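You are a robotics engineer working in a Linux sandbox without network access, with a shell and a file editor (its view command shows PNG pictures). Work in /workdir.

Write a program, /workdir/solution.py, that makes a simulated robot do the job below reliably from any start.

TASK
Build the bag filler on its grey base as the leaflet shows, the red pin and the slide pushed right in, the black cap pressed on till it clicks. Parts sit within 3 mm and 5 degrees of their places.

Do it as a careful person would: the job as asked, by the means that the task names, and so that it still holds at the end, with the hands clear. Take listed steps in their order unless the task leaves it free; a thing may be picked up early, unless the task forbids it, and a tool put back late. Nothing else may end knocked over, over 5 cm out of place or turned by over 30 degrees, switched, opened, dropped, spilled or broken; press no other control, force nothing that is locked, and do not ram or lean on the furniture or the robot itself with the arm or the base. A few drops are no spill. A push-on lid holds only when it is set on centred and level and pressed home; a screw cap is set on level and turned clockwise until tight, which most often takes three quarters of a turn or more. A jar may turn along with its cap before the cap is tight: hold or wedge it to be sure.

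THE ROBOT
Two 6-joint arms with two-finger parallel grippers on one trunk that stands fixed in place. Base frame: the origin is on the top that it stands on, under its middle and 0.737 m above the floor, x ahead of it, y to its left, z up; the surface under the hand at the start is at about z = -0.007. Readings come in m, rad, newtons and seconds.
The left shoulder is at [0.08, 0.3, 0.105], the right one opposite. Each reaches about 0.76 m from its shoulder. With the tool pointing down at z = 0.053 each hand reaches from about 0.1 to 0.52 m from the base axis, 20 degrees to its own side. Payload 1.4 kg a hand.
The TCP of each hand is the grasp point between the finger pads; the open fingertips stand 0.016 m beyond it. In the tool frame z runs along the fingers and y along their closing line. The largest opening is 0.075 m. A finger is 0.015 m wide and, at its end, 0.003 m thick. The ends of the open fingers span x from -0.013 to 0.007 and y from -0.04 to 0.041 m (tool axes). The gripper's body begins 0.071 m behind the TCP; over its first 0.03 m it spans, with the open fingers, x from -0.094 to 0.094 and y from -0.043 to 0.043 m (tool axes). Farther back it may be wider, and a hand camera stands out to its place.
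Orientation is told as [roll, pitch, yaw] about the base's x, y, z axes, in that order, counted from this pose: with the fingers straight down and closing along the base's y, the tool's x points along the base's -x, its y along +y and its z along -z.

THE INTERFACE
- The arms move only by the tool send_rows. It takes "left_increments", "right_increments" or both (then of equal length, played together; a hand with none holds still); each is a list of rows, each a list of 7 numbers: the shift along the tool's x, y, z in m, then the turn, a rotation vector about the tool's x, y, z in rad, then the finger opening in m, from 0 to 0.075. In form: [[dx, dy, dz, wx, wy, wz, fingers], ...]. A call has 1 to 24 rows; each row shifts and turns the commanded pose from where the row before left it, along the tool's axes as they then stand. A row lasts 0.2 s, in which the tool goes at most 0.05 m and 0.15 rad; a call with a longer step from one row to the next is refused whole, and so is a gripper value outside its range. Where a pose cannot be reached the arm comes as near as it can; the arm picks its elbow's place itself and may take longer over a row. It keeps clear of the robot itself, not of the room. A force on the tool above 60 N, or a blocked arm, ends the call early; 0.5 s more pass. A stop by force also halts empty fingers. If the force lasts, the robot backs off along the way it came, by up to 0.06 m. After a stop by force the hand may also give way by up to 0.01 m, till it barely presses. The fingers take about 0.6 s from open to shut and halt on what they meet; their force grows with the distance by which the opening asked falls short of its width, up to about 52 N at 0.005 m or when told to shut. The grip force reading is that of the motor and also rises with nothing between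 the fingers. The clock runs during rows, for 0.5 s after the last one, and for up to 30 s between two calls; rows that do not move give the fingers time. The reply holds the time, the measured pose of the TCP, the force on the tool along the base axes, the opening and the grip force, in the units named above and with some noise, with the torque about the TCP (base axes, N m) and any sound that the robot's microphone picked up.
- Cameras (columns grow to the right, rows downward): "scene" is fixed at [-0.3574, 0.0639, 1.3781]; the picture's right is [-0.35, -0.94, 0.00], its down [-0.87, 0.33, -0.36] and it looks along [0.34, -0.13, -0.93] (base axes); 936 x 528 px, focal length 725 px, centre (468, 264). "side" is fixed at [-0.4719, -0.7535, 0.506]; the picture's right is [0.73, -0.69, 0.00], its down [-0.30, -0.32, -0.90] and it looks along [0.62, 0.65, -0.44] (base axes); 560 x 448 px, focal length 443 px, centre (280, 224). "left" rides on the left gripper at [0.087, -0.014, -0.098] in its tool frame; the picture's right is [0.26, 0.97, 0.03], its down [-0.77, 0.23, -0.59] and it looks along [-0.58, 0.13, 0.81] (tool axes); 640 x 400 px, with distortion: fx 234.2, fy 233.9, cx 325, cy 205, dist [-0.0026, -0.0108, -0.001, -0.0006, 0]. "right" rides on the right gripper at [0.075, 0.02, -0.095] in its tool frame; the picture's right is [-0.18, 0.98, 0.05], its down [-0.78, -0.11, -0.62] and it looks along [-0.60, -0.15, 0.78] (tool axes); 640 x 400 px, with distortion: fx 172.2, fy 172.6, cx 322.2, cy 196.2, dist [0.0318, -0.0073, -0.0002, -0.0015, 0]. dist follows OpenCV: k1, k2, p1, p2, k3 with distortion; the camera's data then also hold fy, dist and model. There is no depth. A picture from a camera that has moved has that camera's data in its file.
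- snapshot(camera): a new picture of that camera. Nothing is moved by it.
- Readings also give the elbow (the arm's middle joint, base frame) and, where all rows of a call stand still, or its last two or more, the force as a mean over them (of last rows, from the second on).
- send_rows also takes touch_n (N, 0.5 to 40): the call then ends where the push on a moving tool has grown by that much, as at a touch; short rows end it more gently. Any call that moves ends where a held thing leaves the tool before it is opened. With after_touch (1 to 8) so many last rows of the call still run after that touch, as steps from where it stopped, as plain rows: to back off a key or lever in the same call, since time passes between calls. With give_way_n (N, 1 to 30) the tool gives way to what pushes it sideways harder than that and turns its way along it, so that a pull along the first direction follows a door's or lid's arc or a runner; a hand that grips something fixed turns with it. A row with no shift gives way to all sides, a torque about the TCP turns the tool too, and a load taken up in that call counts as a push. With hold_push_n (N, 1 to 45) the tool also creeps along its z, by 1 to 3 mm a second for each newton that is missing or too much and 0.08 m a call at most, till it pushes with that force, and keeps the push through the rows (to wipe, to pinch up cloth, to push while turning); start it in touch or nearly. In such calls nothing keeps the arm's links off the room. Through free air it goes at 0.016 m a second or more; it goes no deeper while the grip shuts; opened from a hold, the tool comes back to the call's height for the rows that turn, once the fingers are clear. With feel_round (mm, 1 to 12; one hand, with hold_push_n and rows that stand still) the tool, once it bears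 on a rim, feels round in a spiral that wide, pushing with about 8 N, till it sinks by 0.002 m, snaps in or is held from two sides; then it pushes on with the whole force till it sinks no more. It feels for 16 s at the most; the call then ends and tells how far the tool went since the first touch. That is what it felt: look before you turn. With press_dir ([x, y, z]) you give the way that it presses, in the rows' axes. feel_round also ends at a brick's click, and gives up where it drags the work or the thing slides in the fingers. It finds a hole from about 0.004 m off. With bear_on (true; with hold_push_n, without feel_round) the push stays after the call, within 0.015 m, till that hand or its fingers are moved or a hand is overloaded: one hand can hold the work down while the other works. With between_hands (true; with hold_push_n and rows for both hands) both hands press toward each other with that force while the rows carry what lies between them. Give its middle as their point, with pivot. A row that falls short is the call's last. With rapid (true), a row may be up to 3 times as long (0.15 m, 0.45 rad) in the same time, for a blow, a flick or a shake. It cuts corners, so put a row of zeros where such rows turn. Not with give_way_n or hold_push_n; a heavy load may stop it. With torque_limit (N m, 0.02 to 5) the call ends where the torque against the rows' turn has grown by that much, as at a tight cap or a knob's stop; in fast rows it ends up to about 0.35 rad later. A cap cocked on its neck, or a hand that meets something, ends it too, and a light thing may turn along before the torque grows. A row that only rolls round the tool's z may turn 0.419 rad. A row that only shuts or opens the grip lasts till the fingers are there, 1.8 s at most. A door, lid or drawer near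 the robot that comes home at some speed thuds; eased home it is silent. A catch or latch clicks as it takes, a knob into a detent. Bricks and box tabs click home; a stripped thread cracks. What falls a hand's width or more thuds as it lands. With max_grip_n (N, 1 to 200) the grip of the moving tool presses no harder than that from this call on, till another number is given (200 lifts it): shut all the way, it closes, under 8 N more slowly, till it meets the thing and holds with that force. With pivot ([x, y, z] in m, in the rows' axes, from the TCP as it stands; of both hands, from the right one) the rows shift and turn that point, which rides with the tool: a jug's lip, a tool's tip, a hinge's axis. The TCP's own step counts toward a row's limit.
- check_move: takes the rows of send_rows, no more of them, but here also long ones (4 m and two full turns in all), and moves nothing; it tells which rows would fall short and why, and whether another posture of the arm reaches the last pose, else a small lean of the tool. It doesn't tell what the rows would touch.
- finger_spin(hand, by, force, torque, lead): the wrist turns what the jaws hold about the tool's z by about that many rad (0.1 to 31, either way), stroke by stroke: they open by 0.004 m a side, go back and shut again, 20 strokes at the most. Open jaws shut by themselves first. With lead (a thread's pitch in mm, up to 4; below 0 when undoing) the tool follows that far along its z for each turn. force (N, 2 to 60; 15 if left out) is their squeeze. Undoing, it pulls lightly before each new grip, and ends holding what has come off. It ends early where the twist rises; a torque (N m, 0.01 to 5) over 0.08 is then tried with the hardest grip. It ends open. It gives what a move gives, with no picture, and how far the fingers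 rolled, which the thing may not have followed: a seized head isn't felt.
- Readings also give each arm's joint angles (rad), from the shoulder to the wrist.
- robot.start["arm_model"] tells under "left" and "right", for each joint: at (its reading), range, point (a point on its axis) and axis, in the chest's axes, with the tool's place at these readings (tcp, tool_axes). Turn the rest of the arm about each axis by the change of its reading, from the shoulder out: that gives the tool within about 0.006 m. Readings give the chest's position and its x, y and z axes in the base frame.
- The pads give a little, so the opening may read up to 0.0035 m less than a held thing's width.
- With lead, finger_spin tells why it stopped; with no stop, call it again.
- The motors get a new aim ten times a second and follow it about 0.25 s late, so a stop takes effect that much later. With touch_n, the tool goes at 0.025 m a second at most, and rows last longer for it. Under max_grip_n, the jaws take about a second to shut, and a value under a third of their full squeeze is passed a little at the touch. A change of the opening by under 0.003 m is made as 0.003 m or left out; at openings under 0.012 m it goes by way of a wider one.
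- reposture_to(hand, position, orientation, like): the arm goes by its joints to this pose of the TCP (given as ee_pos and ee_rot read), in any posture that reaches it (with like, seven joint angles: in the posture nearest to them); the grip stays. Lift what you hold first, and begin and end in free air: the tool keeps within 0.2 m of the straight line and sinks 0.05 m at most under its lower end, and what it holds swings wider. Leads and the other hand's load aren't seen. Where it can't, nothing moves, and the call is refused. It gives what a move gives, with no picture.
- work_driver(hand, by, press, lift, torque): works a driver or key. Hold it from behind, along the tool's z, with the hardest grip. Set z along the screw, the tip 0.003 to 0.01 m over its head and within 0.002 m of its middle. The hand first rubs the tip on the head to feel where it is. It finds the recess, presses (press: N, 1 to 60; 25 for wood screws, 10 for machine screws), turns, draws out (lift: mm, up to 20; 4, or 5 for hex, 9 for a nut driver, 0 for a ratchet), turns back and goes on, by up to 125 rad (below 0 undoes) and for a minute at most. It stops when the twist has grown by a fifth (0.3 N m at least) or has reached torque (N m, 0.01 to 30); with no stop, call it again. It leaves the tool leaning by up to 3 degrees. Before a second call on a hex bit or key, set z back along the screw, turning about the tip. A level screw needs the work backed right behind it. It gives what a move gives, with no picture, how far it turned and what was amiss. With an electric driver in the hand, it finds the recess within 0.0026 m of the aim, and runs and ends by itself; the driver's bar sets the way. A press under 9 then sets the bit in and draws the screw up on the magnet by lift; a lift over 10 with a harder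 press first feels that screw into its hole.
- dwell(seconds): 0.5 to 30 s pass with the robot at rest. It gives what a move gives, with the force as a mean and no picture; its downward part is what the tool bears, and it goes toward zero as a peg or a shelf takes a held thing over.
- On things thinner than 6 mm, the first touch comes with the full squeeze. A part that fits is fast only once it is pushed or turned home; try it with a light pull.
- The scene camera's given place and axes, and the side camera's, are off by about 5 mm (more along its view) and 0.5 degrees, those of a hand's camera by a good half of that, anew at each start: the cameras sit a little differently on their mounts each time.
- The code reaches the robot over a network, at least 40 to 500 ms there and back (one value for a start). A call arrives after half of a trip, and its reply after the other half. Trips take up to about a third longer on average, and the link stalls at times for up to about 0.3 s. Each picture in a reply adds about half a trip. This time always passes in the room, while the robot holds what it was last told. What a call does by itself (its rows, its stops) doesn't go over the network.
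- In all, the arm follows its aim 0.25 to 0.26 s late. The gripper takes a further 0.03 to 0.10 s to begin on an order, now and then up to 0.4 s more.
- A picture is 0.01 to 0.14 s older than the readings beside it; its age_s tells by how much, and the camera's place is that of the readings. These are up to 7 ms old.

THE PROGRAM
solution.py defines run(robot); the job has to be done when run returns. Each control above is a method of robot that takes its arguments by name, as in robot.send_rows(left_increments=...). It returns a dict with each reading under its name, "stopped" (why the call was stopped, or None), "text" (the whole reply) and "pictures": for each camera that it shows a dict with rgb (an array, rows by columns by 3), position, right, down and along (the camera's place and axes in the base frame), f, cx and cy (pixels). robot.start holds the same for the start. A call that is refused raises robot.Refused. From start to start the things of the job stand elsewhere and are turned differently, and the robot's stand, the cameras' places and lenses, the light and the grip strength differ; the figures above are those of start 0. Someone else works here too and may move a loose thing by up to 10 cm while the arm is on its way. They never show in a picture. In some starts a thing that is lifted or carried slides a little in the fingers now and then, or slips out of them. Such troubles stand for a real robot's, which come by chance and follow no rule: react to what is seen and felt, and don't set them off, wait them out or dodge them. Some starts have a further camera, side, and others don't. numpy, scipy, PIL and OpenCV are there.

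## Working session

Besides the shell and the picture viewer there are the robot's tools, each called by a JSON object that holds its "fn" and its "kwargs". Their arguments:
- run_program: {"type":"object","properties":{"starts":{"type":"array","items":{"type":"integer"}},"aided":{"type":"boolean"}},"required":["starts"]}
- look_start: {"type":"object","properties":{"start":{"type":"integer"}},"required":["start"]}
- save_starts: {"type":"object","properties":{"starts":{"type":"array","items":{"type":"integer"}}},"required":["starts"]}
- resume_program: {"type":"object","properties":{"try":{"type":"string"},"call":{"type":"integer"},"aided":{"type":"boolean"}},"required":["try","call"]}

Start 0 reads:
clock: 0.0
left_ee_pos: [0.3951, 0.2959, 0.1142]
left_ee_rot: [-0.007, 0.024, 0.003]
left_wrist_force: [-0.3, 0.0, -0.2]
left_torque: [0.03, -0.01, 0.02]
left_opening: 0.0752
left_gripper_force: 0.1
left_joint angles: [0.007, 0.442, 0.0, 1.33, 1.393, 1.564, 0.01]
left_elbow: [0.193, 0.2991, 0.3438]
right_ee_pos: [0.3964, -0.296, 0.1201]
right_ee_rot: [0.005, 0.035, -0.002]
right_wrist_force: [-0.3, -0.6, -0.4]
right_torque: [0.01, -0.01, 0.03]
right_opening: 0.0752
right_gripper_force: 0.1
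right_joint angles: [0.009, 0.459, 0.0, 1.285, 1.433, 1.566, 0.009]
right_elbow: [0.1971, -0.2989, 0.342]
chest position: [0.0, -0.0001, 0.1051]
chest axes: [[1.0, 0.0, 0.0], [0.0, 1.0, 0.0], [0.0, 0.0, 1.0]]
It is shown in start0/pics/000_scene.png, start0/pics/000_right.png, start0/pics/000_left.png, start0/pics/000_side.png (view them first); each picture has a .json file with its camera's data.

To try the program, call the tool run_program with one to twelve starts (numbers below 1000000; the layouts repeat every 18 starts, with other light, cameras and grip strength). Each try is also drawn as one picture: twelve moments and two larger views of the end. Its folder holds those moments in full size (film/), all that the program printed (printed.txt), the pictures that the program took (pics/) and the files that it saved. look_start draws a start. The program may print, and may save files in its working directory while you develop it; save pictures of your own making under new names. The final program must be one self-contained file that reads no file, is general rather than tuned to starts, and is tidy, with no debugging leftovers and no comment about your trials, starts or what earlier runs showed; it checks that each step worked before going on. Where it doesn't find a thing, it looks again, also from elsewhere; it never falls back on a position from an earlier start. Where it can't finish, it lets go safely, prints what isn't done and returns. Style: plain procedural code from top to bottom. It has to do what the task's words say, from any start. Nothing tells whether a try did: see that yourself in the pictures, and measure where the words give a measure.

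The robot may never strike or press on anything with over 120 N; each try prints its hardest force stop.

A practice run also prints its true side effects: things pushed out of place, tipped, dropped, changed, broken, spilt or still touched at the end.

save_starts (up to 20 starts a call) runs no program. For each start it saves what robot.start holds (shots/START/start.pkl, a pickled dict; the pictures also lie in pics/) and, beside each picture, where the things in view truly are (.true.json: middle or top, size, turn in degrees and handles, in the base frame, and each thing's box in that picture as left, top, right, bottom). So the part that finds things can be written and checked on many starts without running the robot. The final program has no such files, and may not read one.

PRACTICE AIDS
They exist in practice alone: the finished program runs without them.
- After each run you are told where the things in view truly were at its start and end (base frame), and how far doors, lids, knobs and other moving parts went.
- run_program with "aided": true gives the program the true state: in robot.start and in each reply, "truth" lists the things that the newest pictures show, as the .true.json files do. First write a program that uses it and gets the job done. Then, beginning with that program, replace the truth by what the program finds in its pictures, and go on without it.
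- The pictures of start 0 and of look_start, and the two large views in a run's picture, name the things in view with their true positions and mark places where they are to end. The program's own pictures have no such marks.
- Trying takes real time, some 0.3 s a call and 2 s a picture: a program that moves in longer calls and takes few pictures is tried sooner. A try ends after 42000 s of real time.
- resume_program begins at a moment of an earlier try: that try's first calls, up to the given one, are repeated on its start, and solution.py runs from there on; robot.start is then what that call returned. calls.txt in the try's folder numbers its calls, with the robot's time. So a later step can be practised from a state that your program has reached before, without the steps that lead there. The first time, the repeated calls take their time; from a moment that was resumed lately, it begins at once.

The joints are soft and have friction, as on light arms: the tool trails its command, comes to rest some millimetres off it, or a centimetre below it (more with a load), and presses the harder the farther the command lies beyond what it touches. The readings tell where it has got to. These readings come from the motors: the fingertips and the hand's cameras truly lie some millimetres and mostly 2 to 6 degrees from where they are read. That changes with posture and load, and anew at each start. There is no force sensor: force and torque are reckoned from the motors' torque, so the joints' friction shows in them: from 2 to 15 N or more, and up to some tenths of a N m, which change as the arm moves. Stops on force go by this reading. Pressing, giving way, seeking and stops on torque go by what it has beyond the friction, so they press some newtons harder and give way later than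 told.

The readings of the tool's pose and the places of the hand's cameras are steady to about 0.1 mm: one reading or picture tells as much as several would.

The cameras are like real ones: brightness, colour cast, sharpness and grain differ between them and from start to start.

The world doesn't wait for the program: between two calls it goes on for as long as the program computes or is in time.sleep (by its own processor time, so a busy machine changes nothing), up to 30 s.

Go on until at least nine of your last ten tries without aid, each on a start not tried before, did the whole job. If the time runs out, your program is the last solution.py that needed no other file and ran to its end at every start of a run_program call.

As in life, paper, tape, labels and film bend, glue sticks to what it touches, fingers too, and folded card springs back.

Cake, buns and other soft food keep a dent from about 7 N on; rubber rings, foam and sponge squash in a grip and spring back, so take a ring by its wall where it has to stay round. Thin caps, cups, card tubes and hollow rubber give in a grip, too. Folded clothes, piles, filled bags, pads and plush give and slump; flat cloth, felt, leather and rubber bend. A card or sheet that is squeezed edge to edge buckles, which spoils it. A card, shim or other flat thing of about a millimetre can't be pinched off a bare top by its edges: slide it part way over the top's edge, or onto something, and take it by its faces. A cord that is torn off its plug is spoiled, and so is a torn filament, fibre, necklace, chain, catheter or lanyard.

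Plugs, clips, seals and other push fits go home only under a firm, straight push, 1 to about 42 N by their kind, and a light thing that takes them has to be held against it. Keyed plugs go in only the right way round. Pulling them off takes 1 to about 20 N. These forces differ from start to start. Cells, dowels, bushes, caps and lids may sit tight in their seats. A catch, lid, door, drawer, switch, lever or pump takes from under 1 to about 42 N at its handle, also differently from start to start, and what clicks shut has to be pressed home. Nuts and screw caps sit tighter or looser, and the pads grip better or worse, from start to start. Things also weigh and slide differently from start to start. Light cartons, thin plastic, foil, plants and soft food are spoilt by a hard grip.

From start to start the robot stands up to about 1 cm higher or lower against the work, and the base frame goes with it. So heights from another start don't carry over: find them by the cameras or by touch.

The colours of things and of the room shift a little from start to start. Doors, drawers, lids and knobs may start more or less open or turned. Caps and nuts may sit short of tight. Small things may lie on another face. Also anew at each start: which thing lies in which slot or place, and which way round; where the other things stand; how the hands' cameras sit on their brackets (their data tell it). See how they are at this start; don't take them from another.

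```bash
cd /workdir; ls -laR . | head -60; cat start0/pics/*.json; nproc; free -g; python3 -V
```

```text
.:
total 16
drwxr-xr-x  4 agent agent 4096 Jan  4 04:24 .
drwxr-xr-x 22 root  root  4096 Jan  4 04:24 ..
drwxr-xr-x  2 agent agent 4096 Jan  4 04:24 pics
drwxr-xr-x  3 agent agent 4096 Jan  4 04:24 start0

./pics:
total 8
drwxr-xr-x 2 agent agent 4096 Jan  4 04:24 .
drwxr-xr-x 4 agent agent 4096 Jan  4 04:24 ..

./start0:
total 12
drwxr-xr-x 3 agent agent 4096 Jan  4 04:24 .
drwxr-xr-x 4 agent agent 4096 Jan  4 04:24 ..
drwxr-xr-x 2 agent agent 4096 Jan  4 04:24 pics

./start0/pics:
total 1768
drwxr-xr-x 2 agent agent   4096 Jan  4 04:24 .
drwxr-xr-x 3 agent agent   4096 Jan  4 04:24 ..
-rw-r--r-- 1 agent agent    275 Jan  1  1970 000_left.json
-rw-r--r-- 1 agent agent 325142 Jan  1  1970 000_left.png
-rw-r--r-- 1 agent agent    279 Jan  1  1970 000_right.json
-rw-r--r-- 1 agent agent 375538 Jan  1  1970 000_right.png
-rw-r--r-- 1 agent agent    200 Jan  1  1970 000_scene.json
-rw-r--r-- 1 agent agent 686285 Jan  1  1970 000_scene.png
-rw-r--r-- 1 agent agent    199 Jan  1  1970 000_side.json
-rw-r--r-- 1 agent agent 390783 Jan  1  1970 000_side.png
{"position": [0.31, 0.2805, 0.2145], "right": [-0.2631, 0.9643, -0.0311], "down": [0.7877, 0.2334, 0.5701], "along": [0.557, 0.1255, -0.821], "f": 234.2, "cx": 325.0, "cy": 205.0, "fy": 233.9, "dist": [-0.0026, -0.0108, -0.001, -0.0006, 0], "model": "radial", "age_s": 0.036}{"position": [0.326, -0.2758, 0.218], "right": [0.1787, 0.9827, -0.0498], "down": [0.7997, -0.1155, 0.5893], "along": [0.5733, -0.1451, -0.8064], "f": 172.2, "cx": 322.2, "cy": 196.2, "fy": 172.6, "dist": [0.0318, -0.0073, -0.0002, -0.0015, 0], "model": "radial", "age_s": 0.021}{"position": [-0.3574, 0.0639, 1.3781], "right": [-0.3531, -0.9356, 0.0],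 "down": [-0.8722, 0.3291, -0.3619], "along": [0.3386, -0.1278, -0.9322], "f": 725.3, "cx": 468.0, "cy": 264.0, "age_s": 0.068}{"position": [-0.4719, -0.7535, 0.506], "right": [0.7265, -0.6871, 0.0], "down": [-0.3026, -0.3199, -0.8978], "along": [0.6169, 0.6523, -0.4404], "f": 443.0, "cx": 280.0, "cy": 224.0, "age_s": 0.092}2
               total        used        free      shared  buff/cache   available
Mem:               3           0           3           0           0           3
Swap:              0           0           0
Python 3.13.15
```

View /workdir/start0/pics/000_scene.png

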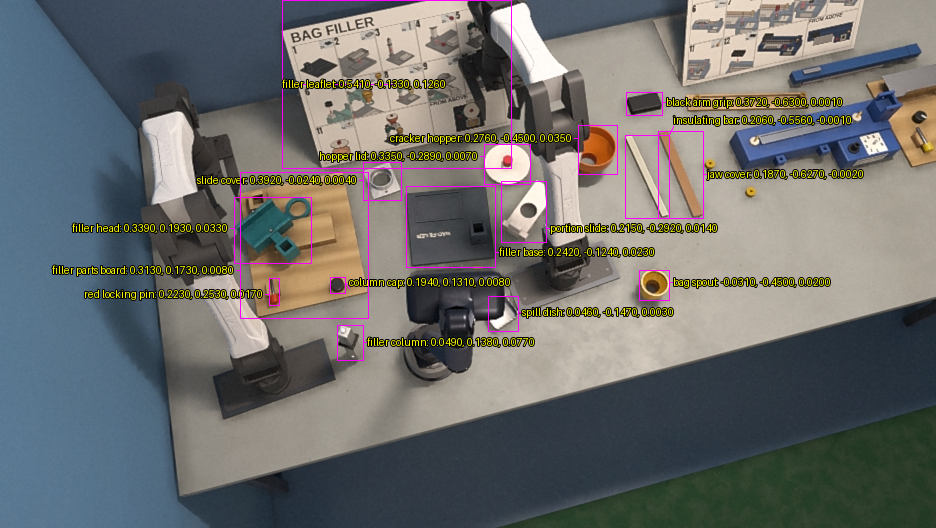

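View /workdir/start0/pics/000_right.png

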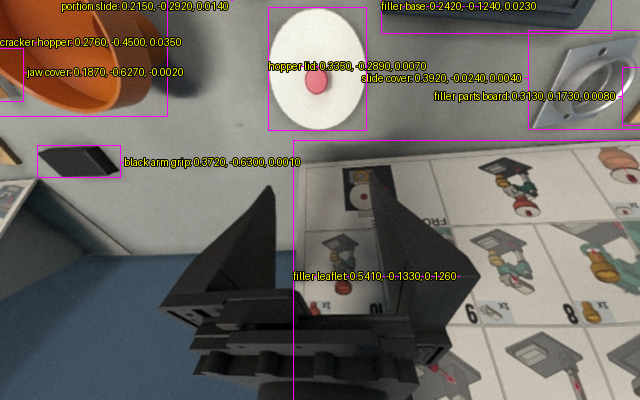

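View /workdir/start0/pics/000_left.png

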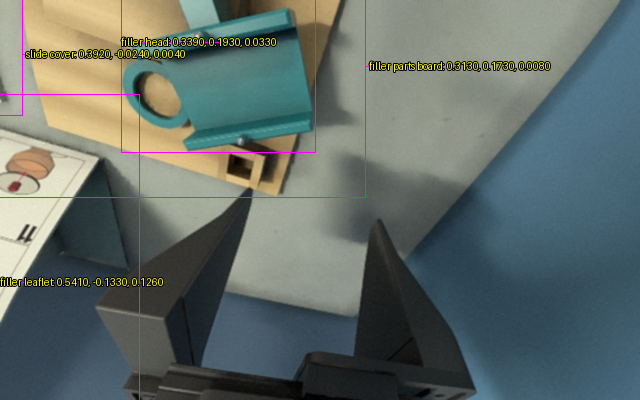

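View /workdir/start0/pics/000_side.png

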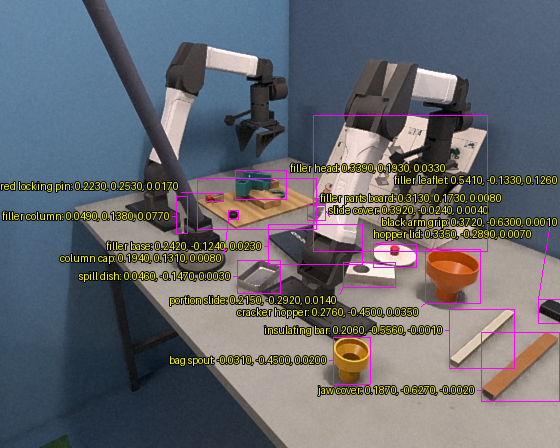

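{"fn": "save_starts", "kwargs": {"starts": [0,1,2,3,4,5,6,7,8,9,10,11,12,13,14,15,16,17]}}

```text
shots/0: start.pkl, pics/000_scene.true.json, pics/000_right.true.json, pics/000_left.true.json, pics/000_side.true.json
shots/1: start.pkl, pics/000_scene.true.json, pics/000_right.true.json, pics/000_left.true.json, pics/000_side.true.json
shots/2: start.pkl, pics/000_scene.true.json, pics/000_right.true.json, pics/000_left.true.json, pics/000_side.true.json
shots/3: start.pkl, pics/000_scene.true.json, pics/000_right.true.json, pics/000_left.true.json, pics/000_side.true.json
shots/4: start.pkl, pics/000_scene.true.json, pics/000_right.true.json, pics/000_left.true.json, pics/000_side.true.json
shots/5: start.pkl, pics/000_scene.true.json, pics/000_right.true.json, pics/000_left.true.json, pics/000_side.true.json
start 6: the simulator could not run this start; take another
shots/7: start.pkl, pics/000_scene.true.json, pics/000_right.true.json, pics/000_left.true.json, pics/000_side.true.json
shots/8: start.pkl, pics/000_scene.true.json, pics/000_right.true.json, pics/000_left.true.json, pics/000_side.true.json
shots/9: start.pkl, pics/000_scene.true.json, pics/000_right.true.json, pics/000_left.true.json, pics/000_side.true.json
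shots/10: start.pkl, pics/000_scene.true.json, pics/000_right.true.json, pics/000_left.true.json, pics/000_side.true.json
shots/11: start.pkl, pics/000_scene.true.json, pics/000_right.true.json, pics/000_left.true.json, pics/000_side.true.json
shots/12: start.pkl, pics/000_scene.true.json, pics/000_right.true.json, pics/000_left.true.json, pics/000_side.true.json
shots/13: start.pkl, pics/000_scene.true.json, pics/000_right.true.json, pics/000_left.true.json, pics/000_side.true.json
shots/14: start.pkl, pics/000_scene.true.json, pics/000_right.true.json, pics/000_left.true.json, pics/000_side.true.json
shots/15: start.pkl, pics/000_scene.true.json, pics/000_right.true.json, pics/000_left.true.json, pics/000_side.true.json
shots/16: start.pkl, pics/000_scene.true.json, pics/000_right.true.json, pics/000_left.true.json, pics/000_side.true.json
shots/17: start.pkl, pics/000_scene.true.json, pics/000_right.true.json, pics/000_left.true.json, pics/000_side.true.json
```

```bash
cd /workdir; ls shots/0 shots/0/pics; cat shots/0/pics/000_scene.true.json; python3 -c "
import pickle
s=pickle.load(open('shots/0/start.pkl','rb'))
for k,v in s.items():
    if k=='pictures':
        for c,p in v.items(): print(c,{a:(b if a!='rgb' else b.shape) for a,b in p.items()})
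    else: print(k,':',v)
"; pip list 2>/dev/null; which gcc g++ cc
```

```text
shots/0:
pics
start.pkl

shots/0/pics:
000_left.json
000_left.png
000_left.true.json
000_right.json
000_right.png
000_right.true.json
000_scene.json
000_scene.png
000_scene.true.json
000_side.json
000_side.png
000_side.true.json
{"time_s": 0.0, "things": [{"name": "filler base", "centre": [0.242, -0.124, 0.023], "size": [0.17, 0.164, 0.06], "yaw": 76.0, "tilt": 0, "foot_top_z": [-0.007, 0.053], "box": [406, 186, 495, 267]}, {"name": "spill dish", "centre": [0.046, -0.147, 0.003], "size": [0.09, 0.056, 0.02], "yaw": 15.0, "tilt": 0, "foot_top_z": [-0.007, 0.013], "box": [488, 296, 518, 331]}, {"name": "filler column", "centre": [0.049, 0.138, 0.077], "size": [0.03, 0.03, 0.168], "yaw": -128.0, "tilt": 0, "foot_top_z": [-0.007, 0.161], "box": [337, 325, 363, 360]}, {"name": "red locking pin", "centre": [0.223, 0.253, 0.017], "size": [0.018, 0.018, 0.054], "yaw": -96.0, "tilt": 90, "foot_top_z": [0.008, 0.026], "box": [269, 278, 279, 305]}, {"name": "filler head", "centre": [0.339, 0.193, 0.033], "size": [0.123, 0.15, 0.064], "yaw": 24.0, "tilt": 0, "foot_top_z": [0.001, 0.065], "box": [234, 197, 311, 263]}, {"name": "bag spout", "centre": [-0.031, -0.45, 0.02], "size": [0.054, 0.054, 0.054], "yaw": -32.0, "tilt": 0, "foot_top_z": [-0.007, 0.047], "box": [639, 270, 669, 300]}, {"name": "portion slide", "centre": [0.215, -0.292, 0.014], "size": [0.058, 0.126, 0.042], "yaw": -145.0, "tilt": 0, "foot_top_z": [-0.007, 0.035], "box": [501, 181, 546, 242]}, {"name": "slide cover", "centre": [0.392, -0.024, 0.004], "size": [0.072, 0.06, 0.022], "yaw": 1.0, "tilt": 0, "foot_top_z": [-0.007, 0.015], "box": [363, 162, 401, 200]}, {"name": "cracker hopper", "centre": [0.276, -0.45, 0.035], "size": [0.096,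 0.096, 0.084], "yaw": -26.0, "tilt": 0, "foot_top_z": [-0.007, 0.077], "box": [578, 125, 617, 174]}, {"name": "hopper lid", "centre": [0.335, -0.289, 0.007], "size": [0.098, 0.098, 0.028], "yaw": -90.0, "tilt": 0, "foot_top_z": [-0.007, 0.021], "box": [484, 144, 530, 184]}, {"name": "column cap", "centre": [0.194, 0.131, 0.008], "size": [0.028, 0.028, 0.014], "yaw": 12.0, "tilt": 0, "foot_top_z": [0.001, 0.015], "box": [330, 277, 345, 293]}, {"name": "filler parts board", "centre": [0.313, 0.173, 0.008], "size": [0.22, 0.28, 0.03], "yaw": -96.0, "tilt": 0, "foot_top_z": [-0.007, 0.023], "box": [240, 172, 368, 318]}, {"name": "filler leaflet", "centre": [0.541, -0.133, 0.126], "size": [0.42, 0.193, 0.265], "yaw": -95.0, "tilt": 0, "foot_top_z": [-0.007, 0.258], "box": [282, 0, 511, 168]}, {"name": "insulating bar", "centre": [0.206, -0.556, -0.001], "size": [0.2, 0.014, 0.012], "yaw": -3.0, "tilt": 0, "foot_top_z": [-0.007, 0.005], "box": [625, 135, 669, 218]}, {"name": "black arm grip", "centre": [0.372, -0.63, 0.001], "size": [0.07, 0.038, 0.017], "yaw": -97.0, "tilt": 0, "foot_top_z": [-0.007, 0.01], "box": [626, 92, 662, 115]}, {"name": "jaw cover", "centre": [0.187, -0.627, -0.002], "size": [0.208, 0.021, 0.011], "yaw": -6.0, "tilt": 0, "foot_top_z": [-0.007, 0.004], "box": [658, 131, 703, 218]}]}stopped : None
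text : clock: 0.0
left_ee_pos: [0.3951, 0.2959, 0.1142]
left_ee_rot: [-0.007, 0.024, 0.003]
left_wrist_force: [-0.3, 0.0, -0.2]
left_torque: [0.03, -0.01, 0.02]
left_opening: 0.0752
left_gripper_force: 0.1
left_joint angles: [0.007, 0.442, 0.0, 1.33, 1.393, 1.564, 0.01]
left_elbow: [0.193, 0.2991, 0.3438]
right_ee_pos: [0.3964, -0.296, 0.1201]
right_ee_rot: [0.005, 0.035, -0.002]
right_wrist_force: [-0.3, -0.6, -0.4]
right_torque: [0.01, -0.01, 0.03]
right_opening: 0.0752
right_gripper_force: 0.1
right_joint angles: [0.009, 0.459, 0.0, 1.285, 1.433, 1.566, 0.009]
right_elbow: [0.1971, -0.2989, 0.342]
chest position: [0.0, -0.0001, 0.1051]
chest axes: [[1.0, 0.0, 0.0], [0.0, 1.0, 0.0], [0.0, 0.0, 1.0]]
clock : 0.0
left_ee_pos : [0.3951, 0.2959, 0.1142]
left_ee_rot : [-0.007, 0.024, 0.003]
left_wrist_force : [-0.3, 0.0, -0.2]
left_torque : [0.03, -0.01, 0.02]
left_opening : 0.0752
left_gripper_force : 0.1
left_joint angles : [0.007, 0.442, 0.0, 1.33, 1.393, 1.564, 0.01]
left_elbow : [0.193, 0.2991, 0.3438]
right_ee_pos : [0.3964, -0.296, 0.1201]
right_ee_rot : [0.005, 0.035, -0.002]
right_wrist_force : [-0.3, -0.6, -0.4]
right_torque : [0.01, -0.01, 0.03]
right_opening : 0.0752
right_gripper_force : 0.1
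right_joint angles : [0.009, 0.459, 0.0, 1.285, 1.433, 1.566, 0.009]
right_elbow : [0.1971, -0.2989, 0.342]
chest position : [0.0, -0.0001, 0.1051]
chest axes : [[1.0, 0.0, 0.0], [0.0, 1.0, 0.0], [0.0, 0.0, 1.0]]
scene {'position': array([-0.3574,  0.0639,  1.3781]), 'right': array([-0.3531, -0.9356,  0.    ]), 'down': array([-0.8722,  0.3291, -0.3619]), 'along': array([ 0.3386, -0.1278, -0.9322]), 'f': 725.3, 'cx': 468.0, 'cy': 264.0, 'age_s': 0.068, 'rgb': (528, 936, 3)}
right {'position': array([ 0.326 , -0.2758,  0.218 ]), 'right': array([ 0.1787,  0.9827, -0.0498]), 'down': array([ 0.7997, -0.1155,  0.5893]), 'along': array([ 0.5733, -0.1451, -0.8064]), 'f': 172.2, 'cx': 322.2, 'cy': 196.2, 'fy': 172.6, 'dist': array([ 0.0318, -0.0073, -0.0002, -0.0015,  0.    ]), 'model': 'radial', 'age_s': 0.021, 'rgb': (400, 640, 3)}
left {'position': array([0.31  , 0.2805, 0.2145]), 'right': array([-0.2631,  0.9643, -0.0311]), 'down': array([0.7877, 0.2334, 0.5701]), 'along': array([ 0.557 ,  0.1255, -0.821 ]), 'f': 234.2, 'cx': 325.0, 'cy': 205.0, 'fy': 233.9, 'dist': array([-0.0026, -0.0108, -0.001 , -0.0006,  0.    ]), 'model': 'radial', 'age_s': 0.036, 'rgb': (400, 640, 3)}
side {'position': array([-0.4719, -0.7535,  0.506 ]), 'right': array([ 0.7265, -0.6871,  0.    ]), 'down': array([-0.3026, -0.3199, -0.8978]), 'along': array([ 0.6169,  0.6523, -0.4404]), 'f': 443.0, 'cx': 280.0, 'cy': 224.0, 'age_s': 0.092, 'rgb': (448, 560, 3)}
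arm_model : {'left': {'at': [0.0075, 0.44174, 0.0, 1.33029, 1.39347, 1.56364, 0.01047], 'range': [[-2.58309, 3.01942], [-1.53589, 2.05949], [0.0, 0.0], [0.03491, 3.05433], [-1.53589, 1.53589], [0.03491, 3.10669], [-2.05949, 2.05949]], 'point': [[0.06, 0.3, -0.0409], [0.08, 0.2998, 0.0], [0.08, 0.2998, 0.0], [0.1929, 0.299, 0.2387], [0.4449, 0.2971, 0.2485], [0.4826, 0.2969, 0.1736], [0.4423, 0.2969, 0.1393]], 'axis': [[0.0, 0.0, -1.0], [0.0074, 1.0, 0.0], [0.0, 0.0, 0.0], [0.0074, 1.0, 0.0], [0.0074, 1.0, 0.0], [0.9997, -0.0074, -0.0239], [0.0239, 0.0069, 0.9997]], 'slides': [False, False, False, False, False, False, False], 'tcp': [0.3952, 0.2959, 0.0094], 'tool_axes': [[-0.9997, -0.003, 0.0239], [-0.0031, 1.0, -0.0069], [-0.0239, -0.0069, -0.9997]]}, 'right': {'at': [0.0082, 0.45885, 0.0, 1.28421, 1.43274, 1.56504, 0.00942], 'range': [[-2.58309, 3.01942], [-1.53589, 2.05949], [0.0, 0.0], [0.03491, 3.05433], [-1.53589, 1.53589], [0.03491, 3.10669], [-2.05949, 2.05949]], 'point': [[0.06, -0.3, -0.0409], [0.08, -0.2998, 0.0], [0.08, -0.2998, 0.0], [0.1969, -0.2989, 0.2367], [0.4486, -0.2968, 0.2538], [0.4855, -0.2965, 0.1785], [0.4448, -0.2967, 0.1446]], 'axis': [[0.0, 0.0, 1.0], [-0.0082, 1.0, 0.0], [0.0, 0.0, 0.0], [-0.0082, 1.0, 0.0], [-0.0082, 1.0, 0.0], [-0.9994, -0.0082, 0.0342], [-0.0343, 0.0054, -0.9994]], 'slides': [False, False, False, False, False, False, False], 'tcp': [0.3964, -0.2959, 0.0152], 'tool_axes': [[-0.9994, 0.0013, 0.0343], [0.0015, 1.0, 0.0054], [-0.0343, 0.0054, -0.9994]]}}which: no gcc in (/usr/local/sbin:/usr/local/bin:/usr/sbin:/usr/bin:/sbin:/bin)
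which: no g++ in (/usr/local/sbin:/usr/local/bin:/usr/sbin:/usr/bin:/sbin:/bin)
which: no cc in (/usr/local/sbin:/usr/local/bin:/usr/sbin:/usr/bin:/sbin:/bin)
```

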